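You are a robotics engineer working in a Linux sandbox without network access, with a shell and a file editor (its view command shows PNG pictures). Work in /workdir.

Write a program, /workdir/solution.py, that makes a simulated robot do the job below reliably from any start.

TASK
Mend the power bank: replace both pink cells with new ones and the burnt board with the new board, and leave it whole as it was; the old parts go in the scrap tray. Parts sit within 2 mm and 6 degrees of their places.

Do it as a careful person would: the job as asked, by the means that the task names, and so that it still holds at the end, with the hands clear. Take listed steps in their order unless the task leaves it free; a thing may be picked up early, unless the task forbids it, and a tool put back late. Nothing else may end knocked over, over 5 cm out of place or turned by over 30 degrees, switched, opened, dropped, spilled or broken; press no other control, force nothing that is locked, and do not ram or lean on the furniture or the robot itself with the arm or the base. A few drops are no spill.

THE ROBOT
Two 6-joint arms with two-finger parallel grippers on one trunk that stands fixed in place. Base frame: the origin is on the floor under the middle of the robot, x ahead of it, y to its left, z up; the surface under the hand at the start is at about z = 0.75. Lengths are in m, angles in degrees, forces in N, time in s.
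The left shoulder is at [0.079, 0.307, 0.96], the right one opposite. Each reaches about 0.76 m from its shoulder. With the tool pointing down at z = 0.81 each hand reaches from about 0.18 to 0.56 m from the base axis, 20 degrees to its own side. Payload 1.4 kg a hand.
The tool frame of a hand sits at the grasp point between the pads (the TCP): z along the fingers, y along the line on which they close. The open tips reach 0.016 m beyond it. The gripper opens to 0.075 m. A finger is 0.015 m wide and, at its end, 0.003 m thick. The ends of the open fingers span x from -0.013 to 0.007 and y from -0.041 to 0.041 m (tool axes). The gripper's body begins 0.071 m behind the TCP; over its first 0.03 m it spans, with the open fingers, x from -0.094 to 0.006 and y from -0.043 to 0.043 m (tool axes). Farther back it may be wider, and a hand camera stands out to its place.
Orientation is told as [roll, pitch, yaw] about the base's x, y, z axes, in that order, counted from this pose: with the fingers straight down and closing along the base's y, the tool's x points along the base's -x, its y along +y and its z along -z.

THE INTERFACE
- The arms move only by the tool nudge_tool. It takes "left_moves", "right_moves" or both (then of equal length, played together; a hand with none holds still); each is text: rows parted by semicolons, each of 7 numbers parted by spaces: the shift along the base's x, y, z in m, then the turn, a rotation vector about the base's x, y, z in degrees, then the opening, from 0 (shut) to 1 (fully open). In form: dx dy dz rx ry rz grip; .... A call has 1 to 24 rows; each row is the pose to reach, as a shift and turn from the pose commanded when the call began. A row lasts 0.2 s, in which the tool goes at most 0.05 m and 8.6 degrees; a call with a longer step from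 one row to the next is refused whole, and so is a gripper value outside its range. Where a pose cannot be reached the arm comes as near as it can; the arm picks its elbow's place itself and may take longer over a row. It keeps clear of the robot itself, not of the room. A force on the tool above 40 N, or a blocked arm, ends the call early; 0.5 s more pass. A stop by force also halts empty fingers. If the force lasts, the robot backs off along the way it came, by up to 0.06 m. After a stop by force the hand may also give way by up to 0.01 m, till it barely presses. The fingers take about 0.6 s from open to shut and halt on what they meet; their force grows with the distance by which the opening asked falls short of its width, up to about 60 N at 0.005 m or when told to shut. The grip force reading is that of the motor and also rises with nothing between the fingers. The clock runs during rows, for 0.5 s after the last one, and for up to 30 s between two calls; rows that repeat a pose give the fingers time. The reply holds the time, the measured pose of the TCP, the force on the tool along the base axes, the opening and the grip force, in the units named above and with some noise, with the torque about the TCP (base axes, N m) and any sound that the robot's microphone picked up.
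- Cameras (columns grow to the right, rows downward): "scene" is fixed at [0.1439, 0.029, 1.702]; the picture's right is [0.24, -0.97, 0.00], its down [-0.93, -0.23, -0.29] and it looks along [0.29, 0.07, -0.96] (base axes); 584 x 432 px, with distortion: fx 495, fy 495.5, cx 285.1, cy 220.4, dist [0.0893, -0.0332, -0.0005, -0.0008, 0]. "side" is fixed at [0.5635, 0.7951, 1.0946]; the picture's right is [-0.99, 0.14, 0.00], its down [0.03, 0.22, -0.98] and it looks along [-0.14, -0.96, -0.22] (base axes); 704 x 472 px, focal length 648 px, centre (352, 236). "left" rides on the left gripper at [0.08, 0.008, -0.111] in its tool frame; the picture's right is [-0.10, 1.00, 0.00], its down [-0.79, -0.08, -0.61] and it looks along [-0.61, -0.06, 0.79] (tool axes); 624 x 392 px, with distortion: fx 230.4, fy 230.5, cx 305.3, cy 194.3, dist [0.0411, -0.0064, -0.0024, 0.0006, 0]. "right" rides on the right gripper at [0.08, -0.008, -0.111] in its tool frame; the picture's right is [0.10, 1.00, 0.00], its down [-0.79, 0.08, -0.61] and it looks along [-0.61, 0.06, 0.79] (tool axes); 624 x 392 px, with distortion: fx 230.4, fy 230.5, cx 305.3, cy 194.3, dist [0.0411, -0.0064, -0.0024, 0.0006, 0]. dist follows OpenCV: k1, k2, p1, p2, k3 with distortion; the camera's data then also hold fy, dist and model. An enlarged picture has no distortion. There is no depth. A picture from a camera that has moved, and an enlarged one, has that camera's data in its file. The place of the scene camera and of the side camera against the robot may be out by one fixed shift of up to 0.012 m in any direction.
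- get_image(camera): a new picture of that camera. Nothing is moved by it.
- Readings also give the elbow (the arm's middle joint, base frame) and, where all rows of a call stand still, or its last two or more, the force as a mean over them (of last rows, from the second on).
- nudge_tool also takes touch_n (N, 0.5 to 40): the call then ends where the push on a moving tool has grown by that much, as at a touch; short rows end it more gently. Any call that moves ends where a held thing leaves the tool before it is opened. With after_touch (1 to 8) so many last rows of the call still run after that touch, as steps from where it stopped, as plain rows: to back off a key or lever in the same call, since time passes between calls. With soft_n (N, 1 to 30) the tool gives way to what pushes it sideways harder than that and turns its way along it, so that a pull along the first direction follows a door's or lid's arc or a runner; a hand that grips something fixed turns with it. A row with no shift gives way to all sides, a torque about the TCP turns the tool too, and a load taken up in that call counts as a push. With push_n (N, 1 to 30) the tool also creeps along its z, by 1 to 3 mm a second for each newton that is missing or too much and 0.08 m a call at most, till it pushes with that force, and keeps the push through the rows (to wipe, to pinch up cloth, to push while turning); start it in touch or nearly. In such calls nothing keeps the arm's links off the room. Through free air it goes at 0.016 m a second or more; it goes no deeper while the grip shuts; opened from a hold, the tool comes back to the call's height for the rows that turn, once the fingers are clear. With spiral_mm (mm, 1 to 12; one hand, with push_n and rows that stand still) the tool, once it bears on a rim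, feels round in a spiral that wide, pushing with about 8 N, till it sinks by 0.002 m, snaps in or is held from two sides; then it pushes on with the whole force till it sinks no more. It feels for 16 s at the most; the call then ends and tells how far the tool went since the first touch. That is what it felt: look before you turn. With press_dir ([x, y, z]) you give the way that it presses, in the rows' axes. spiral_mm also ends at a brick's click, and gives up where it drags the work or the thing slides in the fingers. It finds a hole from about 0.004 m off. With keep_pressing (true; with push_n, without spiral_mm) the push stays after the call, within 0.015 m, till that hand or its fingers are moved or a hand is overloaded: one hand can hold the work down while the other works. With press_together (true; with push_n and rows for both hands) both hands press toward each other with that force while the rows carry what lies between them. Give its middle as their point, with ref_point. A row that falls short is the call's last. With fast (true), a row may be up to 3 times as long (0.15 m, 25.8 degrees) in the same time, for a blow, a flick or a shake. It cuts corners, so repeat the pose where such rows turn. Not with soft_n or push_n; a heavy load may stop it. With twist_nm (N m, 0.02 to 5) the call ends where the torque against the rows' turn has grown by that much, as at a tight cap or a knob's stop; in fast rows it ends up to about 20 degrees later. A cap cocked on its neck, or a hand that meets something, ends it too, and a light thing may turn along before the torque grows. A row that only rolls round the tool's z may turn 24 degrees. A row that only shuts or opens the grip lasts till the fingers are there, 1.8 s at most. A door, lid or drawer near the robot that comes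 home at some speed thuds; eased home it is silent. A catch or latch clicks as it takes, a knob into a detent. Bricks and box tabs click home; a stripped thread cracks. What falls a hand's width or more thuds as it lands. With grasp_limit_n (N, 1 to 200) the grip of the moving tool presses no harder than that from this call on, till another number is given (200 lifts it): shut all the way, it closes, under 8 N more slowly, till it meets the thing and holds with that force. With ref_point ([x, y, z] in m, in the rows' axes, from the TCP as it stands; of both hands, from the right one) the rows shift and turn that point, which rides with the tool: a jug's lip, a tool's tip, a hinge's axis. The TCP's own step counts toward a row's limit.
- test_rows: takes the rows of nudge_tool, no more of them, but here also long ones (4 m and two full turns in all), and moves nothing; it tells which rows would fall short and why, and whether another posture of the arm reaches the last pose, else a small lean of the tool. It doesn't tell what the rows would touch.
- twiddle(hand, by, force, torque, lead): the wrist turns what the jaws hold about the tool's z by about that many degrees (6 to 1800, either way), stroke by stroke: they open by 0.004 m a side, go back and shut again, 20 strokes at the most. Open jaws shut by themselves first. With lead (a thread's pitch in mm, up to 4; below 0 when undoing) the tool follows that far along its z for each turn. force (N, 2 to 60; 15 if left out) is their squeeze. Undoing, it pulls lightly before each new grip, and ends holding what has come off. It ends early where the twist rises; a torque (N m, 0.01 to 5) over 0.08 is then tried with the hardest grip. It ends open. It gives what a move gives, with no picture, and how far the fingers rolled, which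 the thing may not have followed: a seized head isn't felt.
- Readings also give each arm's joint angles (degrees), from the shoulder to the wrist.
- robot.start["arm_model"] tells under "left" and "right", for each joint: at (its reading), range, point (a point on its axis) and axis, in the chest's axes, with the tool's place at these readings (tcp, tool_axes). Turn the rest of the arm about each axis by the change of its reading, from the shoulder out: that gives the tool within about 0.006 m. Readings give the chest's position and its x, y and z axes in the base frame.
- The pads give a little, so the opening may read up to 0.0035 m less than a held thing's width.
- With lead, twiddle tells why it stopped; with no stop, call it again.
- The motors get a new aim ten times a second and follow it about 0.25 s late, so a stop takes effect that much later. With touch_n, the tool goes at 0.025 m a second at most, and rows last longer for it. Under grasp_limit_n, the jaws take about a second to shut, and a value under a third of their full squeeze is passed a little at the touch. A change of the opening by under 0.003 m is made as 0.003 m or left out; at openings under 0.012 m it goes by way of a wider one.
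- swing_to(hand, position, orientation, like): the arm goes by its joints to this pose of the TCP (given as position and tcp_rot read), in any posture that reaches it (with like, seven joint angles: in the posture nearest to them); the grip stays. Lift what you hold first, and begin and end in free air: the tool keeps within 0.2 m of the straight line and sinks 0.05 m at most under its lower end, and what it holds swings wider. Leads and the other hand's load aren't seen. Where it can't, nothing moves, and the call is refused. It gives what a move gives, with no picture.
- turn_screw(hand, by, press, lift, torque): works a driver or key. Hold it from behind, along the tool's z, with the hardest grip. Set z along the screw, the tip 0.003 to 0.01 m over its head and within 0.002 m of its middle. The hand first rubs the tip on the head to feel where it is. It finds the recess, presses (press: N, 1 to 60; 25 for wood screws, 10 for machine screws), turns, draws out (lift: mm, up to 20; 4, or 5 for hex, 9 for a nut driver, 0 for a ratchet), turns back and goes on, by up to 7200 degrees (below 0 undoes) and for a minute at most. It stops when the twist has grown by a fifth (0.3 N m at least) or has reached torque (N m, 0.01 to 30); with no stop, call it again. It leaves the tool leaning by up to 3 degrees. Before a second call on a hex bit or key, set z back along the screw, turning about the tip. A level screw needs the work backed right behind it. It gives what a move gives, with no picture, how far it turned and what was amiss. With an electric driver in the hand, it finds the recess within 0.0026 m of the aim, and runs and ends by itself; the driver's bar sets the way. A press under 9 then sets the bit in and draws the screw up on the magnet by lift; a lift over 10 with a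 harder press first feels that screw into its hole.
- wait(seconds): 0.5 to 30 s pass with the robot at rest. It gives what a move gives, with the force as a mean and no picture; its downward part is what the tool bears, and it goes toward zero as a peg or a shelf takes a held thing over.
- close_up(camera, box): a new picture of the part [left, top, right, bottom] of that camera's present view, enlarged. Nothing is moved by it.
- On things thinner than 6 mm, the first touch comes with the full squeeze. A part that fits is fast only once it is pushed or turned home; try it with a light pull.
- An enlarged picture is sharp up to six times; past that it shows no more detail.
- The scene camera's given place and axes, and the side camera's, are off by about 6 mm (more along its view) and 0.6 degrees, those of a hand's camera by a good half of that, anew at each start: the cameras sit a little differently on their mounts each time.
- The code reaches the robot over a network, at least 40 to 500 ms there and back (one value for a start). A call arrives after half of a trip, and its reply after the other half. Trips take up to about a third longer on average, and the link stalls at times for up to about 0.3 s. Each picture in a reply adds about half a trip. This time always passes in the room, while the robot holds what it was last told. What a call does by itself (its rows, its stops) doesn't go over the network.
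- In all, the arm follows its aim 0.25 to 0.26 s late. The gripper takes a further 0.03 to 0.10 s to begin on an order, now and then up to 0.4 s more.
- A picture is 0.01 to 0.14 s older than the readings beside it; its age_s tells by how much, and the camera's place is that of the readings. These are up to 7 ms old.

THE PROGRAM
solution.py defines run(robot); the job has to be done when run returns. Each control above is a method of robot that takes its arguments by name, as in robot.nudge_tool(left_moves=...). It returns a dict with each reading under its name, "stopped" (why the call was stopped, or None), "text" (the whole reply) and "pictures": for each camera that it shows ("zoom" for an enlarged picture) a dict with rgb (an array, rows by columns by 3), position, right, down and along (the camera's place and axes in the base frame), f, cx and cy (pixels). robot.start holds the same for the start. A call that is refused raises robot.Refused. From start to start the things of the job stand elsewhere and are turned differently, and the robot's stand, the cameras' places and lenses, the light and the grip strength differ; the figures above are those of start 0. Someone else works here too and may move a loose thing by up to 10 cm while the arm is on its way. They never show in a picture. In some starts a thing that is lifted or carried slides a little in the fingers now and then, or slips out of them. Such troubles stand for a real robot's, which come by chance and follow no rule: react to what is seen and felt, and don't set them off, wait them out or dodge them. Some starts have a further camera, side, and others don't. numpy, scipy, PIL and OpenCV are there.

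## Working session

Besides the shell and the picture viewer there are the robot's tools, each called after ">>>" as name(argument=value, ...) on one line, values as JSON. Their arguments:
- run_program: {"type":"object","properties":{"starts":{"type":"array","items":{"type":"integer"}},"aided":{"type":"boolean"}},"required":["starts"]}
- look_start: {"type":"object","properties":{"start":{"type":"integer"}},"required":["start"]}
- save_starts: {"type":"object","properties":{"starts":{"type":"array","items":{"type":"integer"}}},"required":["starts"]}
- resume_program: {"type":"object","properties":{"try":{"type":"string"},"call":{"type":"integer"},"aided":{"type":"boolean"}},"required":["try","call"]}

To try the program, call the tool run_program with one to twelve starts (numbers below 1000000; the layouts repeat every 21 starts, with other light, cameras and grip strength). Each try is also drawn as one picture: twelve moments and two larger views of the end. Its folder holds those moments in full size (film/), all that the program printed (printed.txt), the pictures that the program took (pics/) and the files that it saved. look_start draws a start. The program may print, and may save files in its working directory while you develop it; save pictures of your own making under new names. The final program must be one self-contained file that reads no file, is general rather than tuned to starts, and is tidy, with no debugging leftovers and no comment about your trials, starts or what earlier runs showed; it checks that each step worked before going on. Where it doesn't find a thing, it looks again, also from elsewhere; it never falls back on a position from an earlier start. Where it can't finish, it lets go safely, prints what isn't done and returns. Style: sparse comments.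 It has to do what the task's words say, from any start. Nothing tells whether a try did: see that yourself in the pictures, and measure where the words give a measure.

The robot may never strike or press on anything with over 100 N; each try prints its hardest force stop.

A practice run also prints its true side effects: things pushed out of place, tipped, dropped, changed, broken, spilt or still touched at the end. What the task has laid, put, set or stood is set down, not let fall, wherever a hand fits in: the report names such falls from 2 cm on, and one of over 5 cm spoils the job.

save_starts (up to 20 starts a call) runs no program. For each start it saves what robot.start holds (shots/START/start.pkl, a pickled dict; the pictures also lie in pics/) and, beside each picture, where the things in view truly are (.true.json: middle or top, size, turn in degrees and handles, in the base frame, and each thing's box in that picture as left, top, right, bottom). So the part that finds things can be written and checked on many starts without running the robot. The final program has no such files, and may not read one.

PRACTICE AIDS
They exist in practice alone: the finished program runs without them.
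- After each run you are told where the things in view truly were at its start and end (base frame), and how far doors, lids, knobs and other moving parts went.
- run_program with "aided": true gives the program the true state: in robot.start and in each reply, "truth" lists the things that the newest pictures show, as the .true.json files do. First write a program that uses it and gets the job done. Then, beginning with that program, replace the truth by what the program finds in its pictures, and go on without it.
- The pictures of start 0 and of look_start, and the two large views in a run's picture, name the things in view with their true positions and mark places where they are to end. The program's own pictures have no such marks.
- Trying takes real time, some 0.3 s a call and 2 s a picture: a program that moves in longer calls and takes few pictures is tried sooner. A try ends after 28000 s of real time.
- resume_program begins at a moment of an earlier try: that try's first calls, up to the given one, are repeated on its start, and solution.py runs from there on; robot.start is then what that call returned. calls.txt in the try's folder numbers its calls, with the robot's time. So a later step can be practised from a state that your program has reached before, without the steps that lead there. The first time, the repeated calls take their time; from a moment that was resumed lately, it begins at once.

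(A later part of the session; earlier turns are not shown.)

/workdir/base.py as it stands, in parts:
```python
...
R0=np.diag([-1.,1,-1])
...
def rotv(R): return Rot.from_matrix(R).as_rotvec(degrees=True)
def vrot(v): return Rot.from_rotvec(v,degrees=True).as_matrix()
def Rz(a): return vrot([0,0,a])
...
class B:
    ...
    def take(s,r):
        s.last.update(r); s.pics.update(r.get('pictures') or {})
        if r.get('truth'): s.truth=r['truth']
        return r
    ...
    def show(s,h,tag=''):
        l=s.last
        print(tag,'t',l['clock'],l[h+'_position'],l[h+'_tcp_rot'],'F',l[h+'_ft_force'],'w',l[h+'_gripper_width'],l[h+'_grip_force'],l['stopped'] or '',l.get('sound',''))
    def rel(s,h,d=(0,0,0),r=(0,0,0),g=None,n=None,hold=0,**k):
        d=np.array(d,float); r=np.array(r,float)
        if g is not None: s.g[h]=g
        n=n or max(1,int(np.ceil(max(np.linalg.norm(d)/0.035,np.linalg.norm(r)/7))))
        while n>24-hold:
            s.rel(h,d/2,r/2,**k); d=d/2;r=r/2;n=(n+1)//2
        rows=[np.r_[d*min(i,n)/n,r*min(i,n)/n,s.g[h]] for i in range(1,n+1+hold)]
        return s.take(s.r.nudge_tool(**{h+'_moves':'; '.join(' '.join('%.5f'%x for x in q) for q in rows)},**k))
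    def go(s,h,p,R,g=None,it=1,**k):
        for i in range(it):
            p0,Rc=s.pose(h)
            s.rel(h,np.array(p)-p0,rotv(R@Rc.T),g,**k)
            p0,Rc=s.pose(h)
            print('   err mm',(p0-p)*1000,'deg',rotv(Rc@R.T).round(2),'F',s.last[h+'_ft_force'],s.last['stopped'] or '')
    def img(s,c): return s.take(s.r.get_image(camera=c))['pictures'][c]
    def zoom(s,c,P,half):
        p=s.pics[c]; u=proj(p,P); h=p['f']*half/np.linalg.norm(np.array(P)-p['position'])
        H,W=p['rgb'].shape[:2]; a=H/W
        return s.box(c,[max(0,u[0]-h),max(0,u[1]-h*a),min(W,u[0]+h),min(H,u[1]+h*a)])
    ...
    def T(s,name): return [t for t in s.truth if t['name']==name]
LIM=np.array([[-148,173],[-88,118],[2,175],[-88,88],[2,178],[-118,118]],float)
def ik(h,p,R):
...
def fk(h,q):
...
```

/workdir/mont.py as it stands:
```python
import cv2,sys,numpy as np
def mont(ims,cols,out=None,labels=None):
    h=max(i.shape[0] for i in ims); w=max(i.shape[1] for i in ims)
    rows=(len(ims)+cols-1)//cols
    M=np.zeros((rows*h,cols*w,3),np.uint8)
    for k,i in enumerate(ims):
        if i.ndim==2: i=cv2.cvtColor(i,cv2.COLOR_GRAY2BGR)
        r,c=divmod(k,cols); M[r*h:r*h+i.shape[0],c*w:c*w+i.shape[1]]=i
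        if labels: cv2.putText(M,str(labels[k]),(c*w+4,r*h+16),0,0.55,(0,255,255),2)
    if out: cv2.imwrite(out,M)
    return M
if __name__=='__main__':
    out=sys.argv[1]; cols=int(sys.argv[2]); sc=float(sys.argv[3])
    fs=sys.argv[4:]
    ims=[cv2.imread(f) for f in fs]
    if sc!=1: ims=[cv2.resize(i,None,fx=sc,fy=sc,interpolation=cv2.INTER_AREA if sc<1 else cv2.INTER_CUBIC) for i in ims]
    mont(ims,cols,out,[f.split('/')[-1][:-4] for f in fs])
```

```bash
cd /workdir; cat > t1.py <<'EOF'
from base import *
import sys
np.set_printoptions(precision=2,suppress=True,linewidth=160,formatter={'float':lambda x:'%6.2f'%x})
L=pickle.load(open(sys.argv[1],'rb'))
q0=None
for h,tag,qc,q,w,t,pose in L[:62]:
    J=fk(h,q)[2]
    print(h[0],tag,'%5.1f'%t,'dq',q-(q if q0 is None else q0),'lag',qc-q,'tau',-J.T@w); q0=q
EOF
python3 t1.py runs/009_start10/log.pkl
```

```text
r s   0.0 dq [  0.00   0.00   0.00   0.00   0.00   0.00] lag [  0.02  -0.02   0.03   0.00   0.04   0.05] tau [ -0.08  -0.01   0.00   0.00   0.06  -0.02]
r m   3.3 dq [  0.00   0.00   0.00   0.00   0.00   0.00] lag [ 11.10  34.48 -23.92 -10.55   0.26 -76.87] tau [  0.19  -0.17  -2.15  -1.81  -0.21   0.15]
r w   5.6 dq [  0.00   0.00   0.00   0.00   0.00   0.00] lag [ 11.10  34.48 -23.92 -10.55   0.26 -76.87] tau [  0.19  -0.01  -0.62  -0.57  -0.12   0.02]
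r w   7.9 dq [  0.00   0.00   0.00   0.00   0.00   0.00] lag [ 11.10  34.48 -23.92 -10.55   0.26 -76.87] tau [  0.13   0.12  -0.55  -0.65  -0.13   0.06]
r m   9.0 dq [  0.00   0.00   0.00   0.00   0.00   0.00] lag [ 11.30  34.68 -23.72 -10.15   0.66 -76.47] tau [  0.25   0.19   0.09  -0.05  -0.10   0.03]
r m  10.0 dq [  0.00   0.00   0.00   0.00   0.00   0.00] lag [ 11.50  34.88 -23.52  -9.75   1.06 -76.07] tau [  0.03  -0.02   1.14   1.01   0.04  -0.02]
r m  11.0 dq [  0.00   0.00   0.00   0.00   0.00   0.00] lag [ 11.70  35.08 -23.32  -9.35   1.46 -75.67] tau [  0.17  -0.06  -0.61  -0.54  -0.15   0.11]
r m  12.1 dq [  0.00   0.00   0.00   0.00   0.00   0.00] lag [ 11.90  35.28 -23.12  -8.95   1.86 -75.27] tau [  0.08   0.07  -0.17  -0.16  -0.05   0.06]
r m  13.1 dq [  0.00   0.00   0.00   0.00   0.00   0.00] lag [ 12.10  35.48 -22.92  -8.55   2.26 -74.87] tau [  0.25  -0.12   0.16   0.25  -0.10   0.03]
r m  14.2 dq [  0.00   0.00   0.00   0.00   0.00   0.00] lag [ 12.30  35.68 -22.72  -8.15   2.66 -74.47] tau [ -0.08   0.27   1.14   0.80   0.08  -0.04]
r m  15.2 dq [  0.00   0.00   0.00   0.00   0.00   0.00] lag [ 12.50  35.88 -22.52  -7.75   3.06 -74.07] tau [ -0.04   0.02   0.89   0.81   0.06  -0.03]
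r m  16.2 dq [  0.00   0.00   0.00   0.00   0.00   0.00] lag [ 12.70  36.08 -22.32  -7.35   3.46 -73.67] tau [ -0.31   0.09  -0.09  -0.18   0.22  -0.01]
r m  17.2 dq [  0.00   0.00   0.00   0.00   0.00   0.00] lag [ 12.90  36.28 -22.12  -6.95   3.86 -73.27] tau [ -0.26   0.26   1.19   0.82   0.19  -0.07]
r m  18.3 dq [  0.00   0.00   0.00   0.00   0.00   0.00] lag [ 13.10  36.48 -21.92  -6.55   4.26 -72.87] tau [  0.14   0.18   0.47   0.28  -0.00   0.00]
r w  22.1 dq [  0.00   0.00   0.00   0.00   0.00   0.00] lag [ 13.10  36.48 -21.92  -6.55   4.26 -72.87] tau [ -0.01   0.10   0.18   0.07   0.04   0.00]
r m  23.1 dq [  0.00   0.00   0.00   0.00   0.00   0.00] lag [ 12.90  36.28 -22.12  -6.95   3.86 -73.27] tau [  0.22  -0.04  -1.06  -0.94  -0.19   0.08]
r m  24.2 dq [  0.00   0.00   0.00   0.00   0.00   0.00] lag [ 12.70  36.08 -22.32  -7.35   3.46 -73.67] tau [ -0.39  -0.30   0.40   0.62   0.23  -0.16]
r m  25.2 dq [  0.00   0.00   0.00   0.00   0.00   0.00] lag [ 12.50  35.88 -22.52  -7.75   3.06 -74.07] tau [ -0.01   0.00  -0.06  -0.05  -0.04   0.00]
r m  26.2 dq [  0.00   0.00   0.00   0.00   0.00   0.00] lag [ 12.30  35.68 -22.72  -8.15   2.66 -74.47] tau [  0.02  -0.06  -0.32  -0.23  -0.04   0.02]
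r m  27.2 dq [  0.00   0.00   0.00   0.00   0.00   0.00] lag [ 12.10  35.48 -22.92  -8.55   2.26 -74.87] tau [ -0.21  -0.17   0.10   0.24   0.09  -0.07]
r m  28.3 dq [  0.00   0.00   0.00   0.00   0.00   0.00] lag [ 11.90  35.28 -23.12  -8.95   1.86 -75.27] tau [ -0.18  -0.04   1.55   1.46   0.16  -0.26]
r m  29.3 dq [  0.00   0.00   0.00   0.00   0.00   0.00] lag [ 11.70  35.08 -23.32  -9.35   1.46 -75.67] tau [ -0.04  -0.22  -0.36  -0.15   0.00  -0.01]
r m  30.4 dq [  0.00   0.00   0.00   0.00   0.00   0.00] lag [ 11.50  34.88 -23.52  -9.75   1.06 -76.07] tau [  0.04  -0.31  -0.28  -0.01  -0.07  -0.05]
r m  31.4 dq [  0.00   0.00   0.00   0.00   0.00   0.00] lag [ 11.30  34.68 -23.72 -10.15   0.66 -76.47] tau [  0.07  -0.13   0.10   0.22  -0.06  -0.08]
r m  32.5 dq [  0.00   0.00   0.00   0.00   0.00   0.00] lag [ 11.10  34.48 -23.92 -10.55   0.26 -76.87] tau [ -0.34  -0.29   1.67   1.77   0.29  -0.31]
r w  36.4 dq [  0.00   0.00   0.00   0.00   0.00   0.00] lag [ 11.10  34.48 -23.92 -10.55   0.26 -76.87] tau [ -0.40  -0.17   0.42   0.55   0.25  -0.16]
r m  37.4 dq [  0.00   0.00   0.00   0.00   0.00   0.00] lag [ 11.30  34.28 -23.72 -10.15   0.66 -76.47] tau [  0.12  -0.04   1.14   1.07   0.03  -0.14]
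r m  38.4 dq [  0.00   0.00   0.00   0.00   0.00   0.00] lag [ 11.50  34.08 -23.52  -9.75   1.06 -76.07] tau [ -0.26   0.06   0.58   0.48   0.18  -0.04]
r m  39.5 dq [  0.00   0.00   0.00   0.00   0.00   0.00] lag [ 11.30  34.28 -23.72 -10.15   0.66 -76.47] tau [  0.17  -0.18  -1.09  -0.84  -0.19   0.12]
r m  40.5 dq [  0.00   0.00   0.00   0.00   0.00   0.00] lag [ 11.10  34.48 -23.92 -10.55   0.26 -76.87] tau [ -0.05   0.03   0.90   0.79   0.08  -0.17]
r m  41.5 dq [  0.00   0.00   0.00   0.00   0.00   0.00] lag [ 11.50  34.08 -23.52  -9.75   1.06 -76.07] tau [ -0.34   0.24   0.83   0.55   0.27  -0.04]
r m  42.5 dq [  0.00   0.00   0.00   0.00   0.00   0.00] lag [ 11.90  33.68 -23.12  -8.95   1.86 -75.27] tau [  0.17   0.00  -0.06   0.02  -0.14   0.08]
r m  43.6 dq [  0.00   0.00   0.00   0.00   0.00   0.00] lag [ 11.50  34.08 -23.52  -9.75   1.06 -76.07] tau [ -0.32  -0.16   1.15   1.14   0.25  -0.24]
r m  44.6 dq [  0.00   0.00   0.00   0.00   0.00   0.00] lag [ 11.10  34.48 -23.92 -10.55   0.26 -76.87] tau [  0.31  -0.20  -1.72  -1.40  -0.23   0.12]
r m  45.6 dq [  0.00   0.00   0.00   0.00   0.00   0.00] lag [ 11.90  33.68 -23.12  -8.95   1.86 -75.27] tau [  0.07  -0.14   1.42   1.45   0.06  -0.08]
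r m  46.6 dq [  0.00   0.00   0.00   0.00   0.00   0.00] lag [ 12.70  32.88 -22.32  -7.35   3.46 -73.67] tau [ -0.30  -0.13   1.19   1.24   0.24  -0.08]
r m  47.7 dq [  0.00   0.00   0.00   0.00   0.00   0.00] lag [ 11.90  33.68 -23.12  -8.95   1.86 -75.27] tau [  0.40  -0.08  -1.37  -1.19  -0.27   0.12]
r m  48.7 dq [  0.00   0.00   0.00   0.00   0.00   0.00] lag [ 11.10  34.48 -23.92 -10.55   0.26 -76.87] tau [  0.03   0.03  -0.87  -0.84  -0.10   0.10]
r m  49.7 dq [  0.00   0.00   0.00   0.00   0.00   0.00] lag [ 12.70  32.88 -22.32  -7.35   3.46 -73.67] tau [ -0.08  -0.12   1.32   1.31   0.10  -0.11]
r m  50.8 dq [  0.00   0.00   0.00   0.00   0.00   0.00] lag [ 14.30  31.28 -20.72  -4.15   6.66 -70.47] tau [  0.43   0.04  -0.83  -0.79  -0.24   0.16]
r m  51.8 dq [  0.00   0.00   0.00   0.00   0.00   0.00] lag [ 12.70  32.88 -22.32  -7.35   3.46 -73.67] tau [  0.40  -0.05  -2.23  -1.99  -0.37   0.22]
r m  52.8 dq [  0.00   0.00   0.00   0.00   0.00   0.00] lag [ 11.10  34.48 -23.92 -10.55   0.26 -76.87] tau [  0.15  -0.02  -1.90  -1.72  -0.18   0.17]
r m  54.1 dq [  0.00   0.00   0.00   0.00   0.00   0.00] lag [ 14.30  31.28 -20.72  -4.15   6.66 -70.47] tau [ -0.33   0.08   0.65   0.50   0.22  -0.04]
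r m  55.3 dq [  0.00   0.00   0.00   0.00   0.00   0.00] lag [ 17.50  28.08 -17.52   2.25  13.06 -64.07] tau [ -0.55  -0.17   1.55   1.55   0.43  -0.21]
r m  56.5 dq [  0.00   0.00   0.00   0.00   0.00   0.00] lag [ 14.30  31.28 -20.72  -4.15   6.66 -70.47] tau [  0.45  -0.26  -2.26  -1.79  -0.44   0.26]
r m  57.8 dq [  0.00   0.00   0.00   0.00   0.00   0.00] lag [ 11.10  34.48 -23.92 -10.55   0.26 -76.87] tau [ -0.21   0.01   0.17   0.14   0.13  -0.11]
r m  61.3 dq [  0.00   0.00   0.00   0.00   0.00   0.00] lag [-19.23   6.39   7.92 -14.40   0.27 -19.20] tau [  0.12  -0.01   0.39   0.35  -0.07   0.04]
l s  61.3 dq [-57.32  -5.33  -4.75   9.68   1.21 -57.27] lag [  0.02   0.05  -0.03  -0.01  -0.03  -0.00] tau [ -0.25   0.05   0.24   0.16   0.12  -0.02]
l m  64.8 dq [  0.00   0.00   0.00   0.00   0.00   0.00] lag [ 67.22  44.79 -28.06 -16.29  -1.04   7.20] tau [  2.24   0.16  -0.81  -0.86  -1.31   0.25]
l w  67.1 dq [  0.00   0.00   0.00   0.00   0.00   0.00] lag [ 67.22  44.79 -28.06 -16.29  -1.04   7.20] tau [  0.71   0.16  -0.06  -0.21  -0.43   0.07]
l w  69.4 dq [  0.00   0.00   0.00   0.00   0.00   0.00] lag [ 67.22  44.79 -28.06 -16.29  -1.04   7.20] tau [  0.60   0.07  -0.02  -0.06  -0.33  -0.00]
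l m  70.4 dq [  0.00   0.00   0.00   0.00   0.00   0.00] lag [ 67.42  44.99 -27.86 -15.89  -0.64   7.60] tau [ -0.37  -0.08   0.43   0.47   0.21   0.01]
l m  71.5 dq [  0.00   0.00   0.00   0.00   0.00   0.00] lag [ 67.62  45.19 -27.66 -15.49  -0.24   8.00] tau [  0.03   0.09   0.16   0.05   0.00   0.01]
l m  72.5 dq [  0.00   0.00   0.00   0.00   0.00   0.00] lag [ 67.82  45.39 -27.46 -15.09   0.16   8.40] tau [  1.69   0.04  -0.62  -0.53  -1.00   0.21]
l m  73.6 dq [  0.00   0.00   0.00   0.00   0.00   0.00] lag [ 68.02  45.59 -27.26 -14.69   0.56   8.80] tau [ -0.47   0.05   0.26   0.19   0.23  -0.00]
l m  74.6 dq [  0.00   0.00   0.00   0.00   0.00   0.00] lag [ 68.22  45.79 -27.06 -14.29   0.96   9.20] tau [ -1.32   0.12   0.65   0.42   0.81  -0.15]
l m  75.6 dq [  0.00   0.00   0.00   0.00   0.00   0.00] lag [ 68.42  45.99 -26.86 -13.89   1.36   9.60] tau [ -0.13   0.07   0.08  -0.02   0.09  -0.02]
l m  76.7 dq [  0.00   0.00   0.00   0.00   0.00   0.00] lag [ 68.62  46.19 -26.66 -13.49   1.76  10.00] tau [  2.05   0.13  -0.32  -0.45  -1.25   0.31]
l m  77.7 dq [  0.00   0.00   0.00   0.00   0.00   0.00] lag [ 68.82  46.39 -26.46 -13.09   2.16  10.40] tau [ -0.35   0.18   0.31   0.05   0.21  -0.06]
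l m  78.8 dq [  0.00   0.00   0.00   0.00   0.00   0.00] lag [ 69.02  46.59 -26.26 -12.69   2.56  10.80] tau [ -1.91  -0.41   0.58   0.81   1.12  -0.11]
l m  79.9 dq [  0.00   0.00   0.00   0.00   0.00   0.00] lag [ 69.22  46.79 -26.06 -12.29   2.96  11.20] tau [  0.03  -0.06  -0.11  -0.10  -0.03   0.05]
l w  83.7 dq [  0.00   0.00   0.00   0.00   0.00   0.00] lag [ 69.22  46.79 -26.06 -12.29   2.96  11.20] tau [ -0.39  -0.10   0.27   0.32   0.26  -0.02]
```

```bash
cd /workdir; cat > t1.py <<'EOF'
from base import *
import sys
np.set_printoptions(precision=2,suppress=True,linewidth=160,formatter={'float':lambda x:'%5.2f'%x})
L=pickle.load(open(sys.argv[1],'rb'))
q0=None
for h,tag,qc,q,w,t,pose in L[:47]:
    q=ik(h,*pose)[0]
    J=fk(h,q)[2]
    print(tag,'lag',qc-q,'tau',(-J.T@w)); q0=q
EOF
python3 t1.py runs/009_start10/log.pkl
```

```text
s lag [ 0.00  0.00  0.00  0.00  0.00  0.00] tau [-0.08 -0.01  0.00  0.00  0.06 -0.02]
m lag [ 0.23  0.11 -0.05 -0.42  0.05 -0.07] tau [ 0.14 -1.24 -2.53 -1.84  0.08 -0.32]
w lag [ 0.24  0.21 -0.06 -0.29 -0.01 -0.06] tau [ 0.22 -0.31 -0.76 -0.60 -0.04 -0.13]
w lag [ 0.24  0.17  0.00 -0.32 -0.01 -0.06] tau [ 0.15 -0.11 -0.69 -0.67 -0.07 -0.09]
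m lag [ 0.31  0.27  0.01  0.18  0.31  0.11] tau [ 0.37  0.23  0.04 -0.08 -0.13  0.00]
m lag [ 0.22  0.37  0.11  0.09  0.38  0.31] tau [ 0.15  0.56  1.33  1.00 -0.12  0.24]
m lag [ 0.14  0.16  0.24  0.02  0.02  0.51] tau [ 0.24 -0.36 -0.75 -0.56 -0.06 -0.03]
m lag [ 0.28  0.27  0.01  0.22  0.27  0.22] tau [ 0.11 -0.05 -0.23 -0.17 -0.03 -0.01]
m lag [ 0.27  0.31  0.04  0.25  0.49  0.68] tau [ 0.38 -0.06  0.17  0.21 -0.11  0.08]
m lag [ 0.19 -0.14  0.88 -0.54  0.41  0.13] tau [-0.03  0.87  1.29  0.77 -0.13  0.18]
m lag [ 0.05  0.01 -0.01  0.08  0.30  0.32] tau [ 0.02  0.48  1.06  0.78 -0.09  0.17]
m lag [ 0.11 -0.02  0.20 -0.01  0.17  0.11] tau [-0.44  0.09 -0.05 -0.12  0.21 -0.02]
m lag [ 0.19  0.11  0.39  0.04  0.56  0.56] tau [-0.28  0.92  1.39  0.80 -0.05  0.17]
m lag [ 0.15  0.07  0.53 -0.00  0.33  0.13] tau [ 0.22  0.42  0.48  0.23 -0.10  0.07]
w lag [ 0.15 -0.06  0.68 -0.17  0.33  0.12] tau [-0.01  0.20  0.19  0.06 -0.01  0.02]
m lag [-0.07 -0.18  0.28 -0.29  0.05 -0.09] tau [ 0.22 -0.62 -1.30 -0.93  0.01 -0.17]
m lag [-0.02 -0.28 -0.01 -0.19 -0.17 -0.09] tau [-0.53 -0.05  0.65  0.69  0.19  0.01]
m lag [-0.18 -0.56  0.02 -0.30 -0.32 -0.10] tau [-0.01 -0.04 -0.08 -0.06 -0.03 -0.01]
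m lag [-0.09 -0.71  0.34 -0.63 -0.09 -0.24] tau [ 0.00 -0.24 -0.37 -0.23  0.02 -0.05]
m lag [-0.18 -0.77  0.28 -0.53 -0.16 -0.18] tau [-0.29 -0.11  0.20  0.27  0.09 -0.01]
m lag [-0.37 -0.50  0.16 -0.36 -0.25 -0.29] tau [-0.18  0.76  1.89  1.46 -0.07  0.12]
m lag [-0.16 -0.42 -0.15 -0.29 -0.29 -0.35] tau [-0.08 -0.40 -0.38 -0.14  0.08 -0.05]
m lag [-0.05 -0.65  0.34 -0.58 -0.19 -0.10] tau [ 0.03 -0.48 -0.29 -0.01  0.01 -0.05]
m lag [-0.11 -0.73  0.06 -0.33 -0.28 -0.03] tau [ 0.09 -0.11  0.13  0.21 -0.05 -0.03]
m lag [-0.08 -0.56  0.46 -0.32 -0.17 -0.08] tau [-0.43  0.53  2.09  1.82  0.09  0.16]
w lag [-0.08 -0.53  0.40 -0.28 -0.17  0.02] tau [-0.60  0.03  0.61  0.61  0.20 -0.01]
m lag [ 0.13 -0.56  0.27 -0.01  0.21  0.43] tau [ 0.23  0.52  1.34  1.05 -0.12  0.13]
m lag [ 0.09 -0.36 -0.01  0.42  0.26  0.18] tau [-0.33  0.36  0.72  0.52  0.09  0.10]
m lag [-0.10 -0.26 -0.07 -0.09 -0.07 -0.20] tau [ 0.19 -0.74 -1.29 -0.88 -0.02 -0.11]
m lag [-0.10  0.08 -0.14  0.22 -0.27 -0.10] tau [-0.05  0.48  1.08  0.80 -0.04  0.05]
m lag [ 0.08 -0.36  0.19  0.23  0.26  0.17] tau [-0.44  0.70  1.00  0.61  0.12  0.13]
m lag [ 0.19 -0.60  0.25  0.24  0.31  0.26] tau [ 0.26 -0.09 -0.12 -0.02 -0.12  0.04]
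m lag [-0.08 -0.20  0.01  0.19 -0.23 -0.19] tau [-0.42  0.42  1.44  1.19  0.10  0.08]
m lag [-0.20  0.09 -0.18 -0.31 -0.45 -0.40] tau [ 0.33 -1.06 -2.04 -1.44  0.03 -0.26]
m lag [ 0.22 -0.27 -0.23  0.33  0.10  0.19] tau [ 0.22  0.50  1.67  1.43 -0.13  0.26]
m lag [ 0.04 -0.27 -0.06  0.34  0.17  0.15] tau [-0.30  0.41  1.47  1.27  0.05  0.23]
m lag [-0.24  0.13 -0.11 -0.12 -0.23 -0.37] tau [ 0.47 -0.74 -1.65 -1.23 -0.05 -0.20]
m lag [-0.12  0.26 -0.40 -0.03 -0.51 -0.12] tau [-0.00 -0.39 -1.05 -0.85  0.01 -0.11]
m lag [ 0.23 -0.48 -0.01  0.43  0.22  0.43] tau [-0.01  0.48  1.57  1.30 -0.09  0.23]
m lag [ 0.01 -0.45  0.08  0.35  0.09  0.37] tau [ 0.53 -0.31 -1.04 -0.82 -0.07 -0.06]
m lag [ 0.05  0.13  0.08 -0.29 -0.02 -0.25] tau [ 0.41 -1.07 -2.64 -2.01  0.00 -0.31]
m lag [ 0.07 -0.09  0.17 -0.43 -0.09 -0.13] tau [ 0.09 -0.95 -2.26 -1.74  0.07 -0.28]
m lag [ 0.18 -1.04  1.04 -0.12  0.33  0.14] tau [-0.39  0.39  0.79  0.52  0.07  0.11]
m lag [ 0.21 -0.90  0.60  0.09  0.20  0.31] tau [-0.57  0.37  1.85  1.51  0.01  0.21]
m lag [-0.23  0.11 -0.07 -0.20 -0.07 -0.08] tau [ 0.45 -1.23 -2.61 -1.77  0.04 -0.24]
m lag [ 0.01  0.07 -0.04 -0.09 -0.08  0.01] tau [-0.34  0.11  0.25  0.18  0.10 -0.06]
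m lag [-0.05 -0.48  0.47 -0.09  0.01  0.35] tau [-0.06  0.11  0.51  0.37  0.01  0.04]
```

```bash
cd /workdir; cat > e.py <<'EOF'
LOG=[]
class B2(B):
    def __init__(s,r):
        B.__init__(s,r); s.cmd={h:s.pose(h) for h in('left','right')}
    def send(s,h,poses,tag='m'):
        p0,Rc=s.cmd[h]
        rows=[np.r_[p-p0,rotv(R@Rc.T),s.g[h]] for p,R in poses]
        s.take(s.r.nudge_tool(**{h+'_moves':'; '.join(' '.join('%.6f'%x for x in q) for q in rows)}))
        s.cmd[h]=poses[-1]; s.log(h,tag)
    def line(s,h,p,R,hold=0,tag='m'):
        p0,Rc=s.cmd[h]; d=p-p0; r=rotv(R@Rc.T)
        n=max(1,int(np.ceil(max(np.linalg.norm(d)/0.035,np.linalg.norm(r)/7))))
        s.send(h,[(p0+d*min(i,n)/n,vrot(r*min(i,n)/n)@Rc) for i in range(1,n+1+hold)],tag)
    def log(s,h,tag):
        out=s.last
        LOG.append((h,tag,s.cmd[h],s.pose(h),np.r_[out[h+'_ft_force'],out[h+'_moment']],out['clock'],out[h+'_joint angles']))
def run(robot):
    b=B2(robot); rng=np.random.default_rng(0)
    for h,P,Y in (('right',[.37,-.06,.85],88),('left',[.38,.05,.85],-60)):
        P=np.array(P); R=Rz(Y)@R0
        b.line(h,P,R)
        for i in range(4): b.take(robot.wait(seconds=.5)); b.log(h,'w')
        for ax in range(3):
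            for sg in (1,-1):
                for i in range(8): b.line(h,b.cmd[h][0]+np.eye(3)[ax]*sg*0.0007,R,hold=1,tag='s%d%+d'%(ax,sg))
        for k in range(6):
            T=P+rng.uniform(-.01,.01,3)
            b.line(h,T,R,hold=1,tag='plain')
            q=ik(h,T,R)[0]; A=np.array([.4,.4,.4,.8,.8,.8])
            seq=[fk(h,q+A*(-1)**(i//2)*(1-(i//2)/8))[:2] for i in range(16)]
            b.send(h,seq+[(T,R)]*2,'dither')
        b.line(h,np.array([.35,.25 if h=='left' else -.25,.9]),R0)
    pickle.dump(LOG,open('log.pkl','wb'))
EOF
cat base.py e.py > solution.py
```

```text
(no output)
```

>>> run_program(starts=[10])

```text
start 10: the program ran to its end; ended at 210 s after 132 calls; force stops 0; side effects: none; picture: runs/010_start10/film.png
truly, at the start (base frame, m): power bank case middle [0.461, -0.065, 0.763], turned -79.0 degrees; new board middle [0.495, 0.056, 0.766], turned -83.0 degrees; new green cell middle [0.597, 0.2, 0.759], turned 167.0 degrees; new green cell middle [0.606, 0.088, 0.759], turned -60.0 degrees; white power bank lid middle [0.458, -0.052, 0.768], turned -79.0 degrees; burnt board middle [0.451, -0.015, 0.763], turned -79.0 degrees; scrap tray top [0.635, -0.092, 0.754], turned -38.0 degrees; white spares tray middle [0.478, 0.095, 0.756], turned -83.0 degrees; red scrap tray middle [0.635, -0.092, 0.765], turned -38.0 degrees; antistatic brush middle [0.618, 0.499, 0.804], turned -86.0 degrees
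truly, at the end (base frame, m): power bank case middle [0.461, -0.065, 0.763], turned -79.0 degrees; new board middle [0.495, 0.056, 0.766], turned -83.0 degrees; new green cell middle [0.597, 0.2, 0.759], turned 167.0 degrees; new green cell middle [0.606, 0.088, 0.759], turned -60.0 degrees; white power bank lid middle [0.458, -0.052, 0.768], turned -79.0 degrees; burnt board middle [0.451, -0.015, 0.763], turned -79.0 degrees; scrap tray top [0.635, -0.092, 0.754], turned -38.0 degrees; white spares tray middle [0.478, 0.095, 0.756], turned -83.0 degrees; red scrap tray middle [0.635, -0.092, 0.765], turned -38.0 degrees; antistatic brush middle [0.618, 0.499, 0.804], turned -86.0 degrees; blue opening pick middle [0.689, 0.285, 0.75], turned -81.0 degrees; clear beaker middle [0.695, 0.405, 0.853], turned -90.0 degrees; warmer switch middle [0.687, 0.064, 0.783], slid to -0.0 (shut 0.0, open 0.016); large water bottle middle [0.738, -0.371, 0.907], turned -50.0 degrees; blue opening pick middle [0.729, 0.286, 0.75], turned -100.0 degrees; blue bottle cap middle [0.738, -0.371, 1.061], turned -50.0 degrees
truly, parts that move: warmer switch slides from 0 (shut) to 16 (open) mm: -0 at the start, -0 to -0 on the way, -0 at the end
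```

```bash
cd /workdir; cat > t1.py <<'EOF'
from base import *
import sys
np.set_printoptions(precision=2,suppress=True,linewidth=160,formatter={'float':lambda x:'%5.2f'%x})
L=pickle.load(open(sys.argv[1],'rb'))
for h,tag,c,m,w,t,ja in L[:65]:
    print(tag,'mm',(c[0]-m[0])*1e3,'q',ik(h,*c)[0]-ik(h,*m)[0])
for h,tag,c,m,w,t,ja in L[-13:]:
    print(tag,'mm',(c[0]-m[0])*1e3,'q',ik(h,*c)[0]-ik(h,*m)[0])
EOF
python3 t1.py runs/010_start10/log.pkl
```

```text
m mm [-1.00  2.60 -1.10] q [ 0.37 -0.01  0.24 -0.51 -0.00  0.07]
w mm [-0.70  1.80 -1.30] q [ 0.26  0.08  0.15 -0.38 -0.00  0.06]
w mm [-0.70  1.70 -1.30] q [ 0.25  0.07  0.18 -0.39 -0.00  0.05]
w mm [-0.70  1.70 -1.30] q [ 0.25  0.07  0.18 -0.39 -0.00  0.05]
w mm [-0.80  1.70 -1.30] q [ 0.26  0.05  0.20 -0.40 -0.00  0.06]
s0+1 mm [-0.10  1.60 -1.30] q [ 0.18  0.15  0.04 -0.33 -0.00 -0.02]
s0+1 mm [ 0.60  1.60 -1.30] q [ 0.12  0.27 -0.15 -0.25 -0.00 -0.08]
s0+1 mm [-0.30  0.60 -1.10] q [ 0.10  0.09  0.11 -0.20  0.00 -0.10]
s0+1 mm [ 0.40  0.60 -1.10] q [ 0.04  0.21 -0.09 -0.12  0.00 -0.16]
s0+1 mm [ 0.20  0.40 -1.10] q [ 0.03  0.16 -0.00 -0.16  0.00 -0.07]
s0+1 mm [-0.20 -0.50 -0.70] q [-0.02 -0.07  0.29 -0.21  0.00 -0.12]
s0+1 mm [ 0.50 -0.50 -0.80] q [-0.09  0.05  0.10 -0.15  0.00 -0.19]
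s0+1 mm [ 0.70 -0.50 -0.80] q [-0.13  0.15 -0.07 -0.01 -0.07 -0.23]
s0-1 mm [-0.00 -0.50 -0.80] q [-0.07  0.04  0.13 -0.09 -0.07 -0.17]
s0-1 mm [-0.60 -0.80 -0.80] q [-0.02 -0.04  0.27 -0.09  0.00 -0.12]
s0-1 mm [-1.00 -1.10 -0.80] q [-0.02 -0.13  0.44 -0.16  0.00 -0.02]
s0-1 mm [-1.70 -1.10 -0.80] q [ 0.04 -0.25  0.63 -0.24  0.00  0.04]
s0-1 mm [-1.10 -0.50 -0.10] q [ 0.05 -0.38  0.65 -0.41 -0.00  0.05]
s0-1 mm [-1.80 -0.50 -0.10] q [ 0.11 -0.49  0.82 -0.48 -0.00  0.21]
s0-1 mm [-0.40  0.70  1.80] q [ 0.10 -0.62  0.54 -0.48 -0.01  0.19]
s0-1 mm [ 0.50  1.00  1.80] q [ 0.04 -0.42  0.20 -0.34 -0.01  0.24]
s1+1 mm [ 0.40  1.80  1.80] q [ 0.13 -0.45  0.24 -0.49 -0.01  0.32]
s1+1 mm [ 0.20  2.20  2.00] q [ 0.19 -0.32 -0.02 -0.23 -0.01  0.29]
s1+1 mm [-0.20  1.30  0.70] q [ 0.13 -0.27  0.24 -0.39 -0.01  0.33]
s1+1 mm [-0.30  1.10  0.10] q [ 0.12 -0.14  0.17 -0.32 -0.00  0.32]
s1+1 mm [-1.40  0.90 -0.70] q [ 0.20 -0.02  0.20 -0.18  0.00  0.40]
s1+1 mm [-0.70  0.70 -0.90] q [ 0.12  0.08  0.08 -0.16  0.00  0.32]
s1+1 mm [-0.10  0.70 -0.80] q [ 0.06  0.17 -0.09 -0.08  0.00  0.26]
s1+1 mm [-0.60  1.00 -1.00] q [ 0.14  0.15 -0.01 -0.14  0.00  0.34]
s1-1 mm [-0.60  0.20 -1.00] q [ 0.06  0.03  0.19 -0.22  0.00  0.26]
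s1-1 mm [-1.10  0.00 -0.90] q [ 0.09 -0.09  0.37 -0.28  0.00  0.29]
s1-1 mm [-1.10 -0.80 -0.90] q [ 0.01 -0.21  0.57 -0.36  0.00  0.21]
s1-1 mm [-0.70 -1.00 -0.20] q [-0.04 -0.24  0.45 -0.21  0.00  0.06]
s1-1 mm [ 0.60  0.90  0.90] q [ 0.03 -0.24  0.13 -0.32 -0.00  0.03]
s1-1 mm [ 0.30  0.20  1.10] q [-0.01 -0.41  0.37 -0.38 -0.00 -0.01]
s1-1 mm [ 0.30 -0.50  1.10] q [-0.08 -0.51  0.54 -0.45 -0.00 -0.08]
s1-1 mm [ 0.70 -0.40  1.90] q [-0.11 -0.63  0.52 -0.46 -0.01 -0.11]
s2+1 mm [ 0.70 -0.30  2.60] q [-0.10 -0.66  0.41 -0.32 -0.01 -0.10]
s2+1 mm [ 0.70 -0.20  3.00] q [-0.09 -0.67  0.34 -0.23 -0.01 -0.09]
s2+1 mm [ 0.70 -0.20  3.60] q [-0.09 -0.72  0.27 -0.12 -0.01 -0.09]
s2+1 mm [ 0.90 -0.20  3.80] q [-0.10 -0.70  0.18 -0.05 -0.01 -0.11]
s2+1 mm [ 1.00 -0.10  4.00] q [-0.10 -0.68  0.11  0.01 -0.01 -0.11]
s2+1 mm [ 1.20  0.40  4.30] q [-0.07 -0.73  0.10 -0.08 -0.01 -0.07]
s2+1 mm [ 1.30  0.40  4.00] q [-0.08 -0.69  0.10 -0.12 -0.01 -0.08]
s2+1 mm [ 1.30  0.30  4.60] q [-0.09 -0.74  0.05 -0.02 -0.01 -0.09]
s2-1 mm [ 1.20  0.30  3.90] q [-0.08 -0.71  0.17 -0.16 -0.01 -0.08]
s2-1 mm [ 1.10  0.30  3.20] q [-0.07 -0.54  0.07 -0.09 -0.01 -0.07]
s2-1 mm [ 1.00  0.20  2.60] q [-0.07 -0.53  0.20 -0.23 -0.01 -0.08]
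s2-1 mm [ 0.90  0.50  2.50] q [-0.03 -0.50  0.16 -0.23 -0.01 -0.04]
s2-1 mm [ 1.10  0.40  1.80] q [-0.06 -0.43  0.22 -0.35 -0.01 -0.06]
s2-1 mm [ 0.90  0.40  1.10] q [-0.04 -0.42  0.36 -0.51 -0.01 -0.05]
s2-1 mm [ 0.20  0.00  0.80] q [-0.01 -0.44  0.50 -0.48 -0.00 -0.11]
s2-1 mm [ 0.40  0.10  0.20] q [-0.02 -0.35  0.49 -0.56 -0.00 -0.12]
plain mm [-0.26 -0.40 -1.98] q [-0.02  0.05  0.39 -0.44  0.00 -0.02]
dither mm [ 0.14 -0.40 -0.38] q [-0.11 -0.01  0.09 -0.08 -0.14 -0.11]
plain mm [ 0.73  1.97  4.46] q [ 0.09 -0.36 -0.54  0.40 -0.06  0.19]
dither mm [-0.07 -0.33 -0.04] q [-0.04 -0.04  0.07 -0.03  0.00  0.16]
plain mm [ 2.43 -0.31 -1.03] q [-0.25  0.28 -0.25 -0.17 -0.00 -0.25]
dither mm [ 1.13  0.89  1.37] q [-0.04  0.00 -0.37  0.15 -0.07 -0.14]
plain mm [ 2.30  0.32 -2.25] q [-0.19  0.65 -0.57 -0.00 -0.07 -0.29]
dither mm [ 0.20 -0.18  0.65] q [ 0.04 -0.09  0.02 -0.00  0.21  0.14]
plain mm [-1.35 -2.83  2.39] q [-0.11 -0.66  0.57  0.23  0.15 -0.11]
dither mm [-0.35 -0.23 -0.31] q [ 0.01 -0.22  0.42 -0.34 -0.01 -0.09]
plain mm [ 0.11  0.66 -2.47] q [ 0.04  0.32  0.06 -0.38  0.00  0.24]
dither mm [ 0.11 -1.34 -0.17] q [-0.21 -0.03  0.10  0.08 -0.14 -0.11]
plain mm [-1.81 -0.75 -4.03] q [ 0.24  0.48  0.17 -0.25  0.04  0.24]
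dither mm [ 0.69 -0.55  1.47] q [-0.06 -0.06 -0.27  0.18 -0.16 -0.16]
plain mm [ 0.49  0.31  2.24] q [-0.12 -0.05 -0.44  0.56 -0.19 -0.32]
dither mm [-0.61  0.11 -0.26] q [ 0.05 -0.01  0.10  0.01  0.03  0.05]
plain mm [ 0.81  0.07 -1.46] q [-0.07  0.56 -0.59  0.34  0.01 -0.07]
dither mm [ 0.71 -0.03 -1.36] q [-0.03  0.31 -0.20 -0.01  0.03 -0.13]
plain mm [ 1.42  0.31 -2.89] q [-0.11  0.47 -0.14 -0.24  0.04 -0.31]
dither mm [ 1.12  0.11  0.01] q [-0.12  0.10 -0.20  0.01 -0.04 -0.02]
plain mm [-1.03 -0.02 -3.80] q [ 0.09  0.38  0.27 -0.33  0.01  0.09]
dither mm [-0.33 -0.12  0.20] q [-0.01 -0.01 -0.03  0.08 -0.09  0.19]
plain mm [ 0.23  1.01  3.10] q [-0.16 -0.50  0.11  0.20 -0.07  0.04]
dither mm [ 1.23  0.21  1.80] q [-0.16 -0.11 -0.27  0.19 -0.07 -0.06]
m mm [-0.80  0.60  1.40] q [-0.28 -0.41  0.19  0.08 -0.28  0.22]
```

```bash
cd /workdir
cat > e.py <<'EOF'
def tr(b): print('    ',[ (t['name'][:4],t['centre'],t['tilt']) for t in b.truth if 'case' in t['name'] or 'pink' in t['name'] or 'clip' in t['name'] or 'burnt' in t['name']])
def run(robot):
    b=B(robot); b.g={'left':0,'right':1}
    C=np.array([.392,-.099,.75]); Rc=Rz(-94); h='right'
    b.go('left',[.35,.3,.93],R0)
    R=Rz(86)@R0
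    b.go(h,C+[0,0,0.06],R,it=2)
    b.go(h,C+[0,0,0.034],R,it=3)
    b.img('side'); b.zoom('side',C+[0,0,0.015],0.05)
    b.img(h); b.zoom(h,C+[0,0,0.015],0.07)
    b.rel(h,g=0,hold=2,grasp_limit_n=25); b.show(h);tr(b)
    for i in range(4):
        b.rel(h,[0,0,0.006],hold=1); b.show(h); tr(b)
    b.zoom('side',C+[0,0,0.025],0.05)
EOF
cat base.py e.py > solution.py
```

```text
(no output)
```

>>> resume_program(try="008_start9", call=65, aided=true)

```text
start 9: the program ran to its end; ended at 81 s after 16 calls; force stops 0; side effects: pb lid is still touched; pb clip is still touched; picture: runs/011_start9/film.png
truly, at the start (base frame, m): power bank case middle [0.412, -0.057, 0.763], turned -92.0 degrees; new board middle [0.439, 0.094, 0.766], turned -70.0 degrees; new green cell middle [0.559, -0.13, 0.759], turned 34.0 degrees; new green cell middle [0.282, 0.107, 0.759], turned -116.0 degrees; white power bank lid middle [0.412, -0.043, 0.768], turned -92.0 degrees; burnt board middle [0.413, -0.006, 0.763], turned -92.0 degrees; scrap tray top [0.405, -0.215, 0.754], turned -90.0 degrees; red scrap tray middle [0.405, -0.215, 0.765], turned -90.0 degrees; white spares tray middle [0.414, 0.128, 0.756], turned -70.0 degrees; large water bottle middle [0.638, -0.371, 0.907], turned -50.0 degrees; blue bottle cap middle [0.638, -0.371, 1.061], turned -50.0 degrees; warmer switch middle [0.587, 0.064, 0.783], slid to -0.0 (shut 0.0, open 0.016)
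truly, at the end (base frame, m): power bank case middle [0.393, -0.1, 0.778], turned -93.0 degrees; new board middle [0.439, 0.094, 0.766], turned -70.0 degrees; new green cell middle [0.559, -0.13, 0.759], turned 34.0 degrees; new green cell middle [0.282, 0.107, 0.759], turned -116.0 degrees; yellow cell clip middle [0.393, -0.1, 0.782], turned -93.0 degrees; white power bank lid middle [0.316, 0.299, 0.928], turned 0.0 degrees; pink cell middle [0.409, -0.101, 0.778], turned -93.0 degrees; pink cell middle [0.376, -0.099, 0.778], turned -93.0 degrees; burnt board middle [0.396, -0.049, 0.778], turned -93.0 degrees; scrap tray top [0.404, -0.232, 0.754], turned -89.0 degrees; red scrap tray middle [0.404, -0.232, 0.765], turned -89.0 degrees; white spares tray middle [0.414, 0.128, 0.756], turned -70.0 degrees; warmer switch middle [0.587, 0.064, 0.783], slid to -0.0 (shut 0.0, open 0.016); blue opening pick middle [0.589, 0.285, 0.75], turned -81.0 degrees; screen warmer middle [0.67, 0.13, 0.785], turned -90.0 degrees; large water bottle middle [0.638, -0.371, 0.907], turned -50.0 degrees
truly, parts that move: warmer switch slides from 0 (shut) to 16 (open) mm: -0 at the start, -0 to -0 on the way, -0 at the end
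   err mm [ 1.7 -0.6 -1.3] deg [0.9 0.1 0.2] F [1.3, 0.6, 0.1] 
   err mm [-2.2 -1.   2.2] deg [ 0.   0.  -0.8] F [-4.2, -4.2, -0.1] 
   err mm [ 1.3 -0.6  0.1] deg [-0.01 -0.1  -0.  ] F [3.7, 2.8, -0.7] 
   err mm [-0.3  0.5  0.2] deg [-0.01 -0.1   0.2 ] F [0.4, -0.1, 1.1] 
   err mm [-0.3  0.4  0.4] deg [-0.01 -0.1   0.2 ] F [0.1, 0.5, 1.0] 
   err mm [-0.4  0.3 -0.9] deg [-0.09  0.11  0.1 ] F [-2.1, -1.8, 0.0] 
 t 77.0 [0.3916, -0.0988, 0.7813] [0.1, 0.2, 86.1] F [1.2, 0.9, 0.2] w 0.0508 23.4  
     [('powe', [0.396, -0.099, 0.763], 0), ('yell', [0.396, -0.099, 0.767], 0), ('pink', [0.412, -0.1, 0.763], 0), ('pink', [0.379, -0.098, 0.763], 0), ('burn', [0.399, -0.048, 0.763], 0)]
 t 78.0 [0.3906, -0.0993, 0.7819] [0.4, 0.3, 86.1] F [0.6, 0.6, -1.4] w 0.0508 24.2  
     [('powe', [0.395, -0.099, 0.764], 0), ('yell', [0.395, -0.099, 0.767], 0), ('pink', [0.411, -0.1, 0.763], 0), ('pink', [0.379, -0.098, 0.763], 0), ('burn', [0.398, -0.049, 0.763], 0)]
 t 79.0 [0.3888, -0.1001, 0.7854] [0.7, 0.6, 86.1] F [-0.4, -0.5, -2.5] w 0.0508 24.0  
     [('powe', [0.393, -0.101, 0.767], 0), ('yell', [0.393, -0.101, 0.77], 0), ('pink', [0.41, -0.102, 0.766], 0), ('pink', [0.377, -0.1, 0.767], 0), ('burn', [0.397, -0.05, 0.766], 0)]
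 t 80.0 [0.3886, -0.1001, 0.7908] [0.6, 0.6, 86.2] F [-0.2, -0.4, -2.7] w 0.0508 23.8  
     [('powe', [0.393, -0.1, 0.772], 0), ('yell', [0.393, -0.1, 0.776], 0), ('pink', [0.409, -0.101, 0.772], 0), ('pink', [0.377, -0.099, 0.772], 0), ('burn', [0.396, -0.049, 0.771], 0)]
 t 81.1 [0.3883, -0.1003, 0.7967] [0.7, 0.6, 86.1] F [0.6, -0.2, -2.5] w 0.0508 23.6  
     [('powe', [0.393, -0.1, 0.778], 0), ('yell', [0.393, -0.1, 0.782], 0), ('pink', [0.409, -0.101, 0.778], 0), ('pink', [0.376, -0.099, 0.778], 0), ('burn', [0.396, -0.049, 0.778], 0)]
```

```bash
cd /workdir; python3 mont.py v/a.png 3 0.9 $(ls runs/011_start9/pics/*zoom.png | tail -3)
```

```text
(no output)
```

View /workdir/v/a.png

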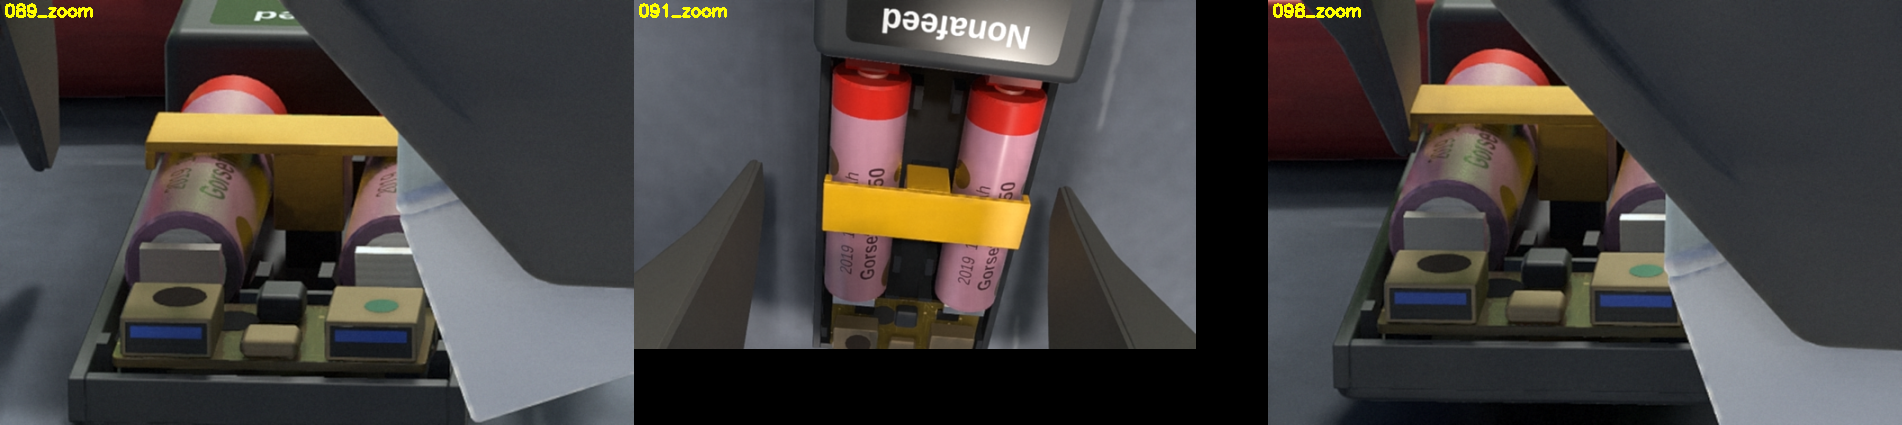

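```bash
cd /workdir
cat > b2.py <<'EOF'
LOG=[]
class B2(B):
    def __init__(s,r):
        B.__init__(s,r); s.cmd={h:s.pose(h) for h in('left','right')}
    def send(s,h,poses,**k):
        for i in range(0,len(poses),24):
            p0,Rc=s.cmd[h]; part=poses[i:i+24]
            rows=[np.r_[p-p0,rotv(R@Rc.T),s.g[h]] for p,R in part]
            r=s.take(s.r.nudge_tool(**{h+'_moves':'; '.join(' '.join('%.6f'%x for x in q) for q in rows)},**k))
            s.cmd[h]=part[-1]
            if r['stopped'] or 'out of reach' in r['text']:
                print('!!',r['stopped'],[l for l in r['text'].split('\n') if 'reach' in l]); s.cmd[h]=s.pose(h); return False
        return True
    def line(s,h,p,R,hold=0,step=0.035,**k):
        p0,Rc=s.cmd[h]; d=p-p0; r=rotv(R@Rc.T)
        n=max(1,int(np.ceil(max(np.linalg.norm(d)/step,np.linalg.norm(r)/7))))
        return s.send(h,[(p0+d*min(i,n)/n,vrot(r*min(i,n)/n)@Rc) for i in range(1,n+1+hold)],**k)
    def jmove(s,h,p,R):
        q0=ik(h,*s.cmd[h])[0]; q1=ik(h,p,R)[0]; p0=s.cmd[h][0]
        ps=[fk(h,q0+(q1-q0)*t)[:2] for t in np.linspace(0,1,200)]
        out=[]; last=s.cmd[h]
        for a,A in ps[1:-1]:
            if np.linalg.norm(a-last[0])>0.03 or np.linalg.norm(rotv(A@last[1].T))>6.5: last=(a,A); out.append(last)
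        return s.send(h,out+[(p,R)])
def okq(h,p,R,m=4):
    q,sl=ik(h,p,R); return sl>0.008 and np.all(q>LIM[:,0]+m) and np.all(q<LIM[:,1]-m)
EOF
cat > e.py <<'EOF'
def run(robot):
    b=B2(robot); rng=np.random.default_rng(1)
    lid=b.T('white power bank lid')[0]; C=np.array(lid['centre']); print(lid)
    for h,sg in (('right',-1),('left',1)):
        b.jmove('left' if h=='right' else 'right',np.array([.30,-sg*.3,.95]),R0)
        b.img(h)
        views=[]
        while len(views)<16:
            R=Rz(rng.uniform(-170,100) if h=='left' else rng.uniform(-100,170))@vrot([rng.uniform(-15,15),rng.uniform(-15,25),0])@R0
            p=C+[0,0,rng.uniform(.06,.15)]+np.r_[(R@[-rng.uniform(0.02,.09),rng.uniform(-.05,.05),0])[:2],0]
            if okq(h,p,R,8) and p[0]>.28: views.append((ik(h,p,R)[0][5],p,R))
        views.sort(key=lambda v:v[0])
        views=[v[1:] for v in views]
        p,R=views[-1]; p=p.copy()
        for k,(p,R) in enumerate(views):
            b.jmove(h,p,R); b.take(robot.wait(seconds=.5))
            steps=[np.zeros(3)]
            if k==8: steps+=[np.array(d)*.004 for d in ([1,0,0],[1,0,0],[-1,0,0],[-1,0,0],[0,1,0],[0,1,0],[0,-1,0],[0,-1,0],[0,0,1],[0,0,1],[0,0,-1],[0,0,-1])]
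            for d in steps:
                if d.any(): b.line(h,b.cmd[h][0]+d,R,hold=2)
                pm,Rm=b.pose(h); c0=b.pics[h]
                sy=sg
                ax=np.array([[-0.1*sy,1,0],[-.79,-.08*sy,-.61],[-.61,-.06*sy,.79]])
                cam=dict(c0,position=pm+Rm@[.08,.008*sy,-.111],right=Rm@ax[0],down=Rm@ax[1],along=Rm@ax[2])
                b.pics[h]=cam
                z=b.zoom(h,C,0.135)
                LOG.append((h,b.pose(h),z,dict((k,v) for k,v in b.last.items() if k.startswith(h+'_'))))
    pickle.dump((lid,LOG),open('log.pkl','wb'))
EOF
cat base.py b2.py e.py > solution.py
```

```text
(no output)
```

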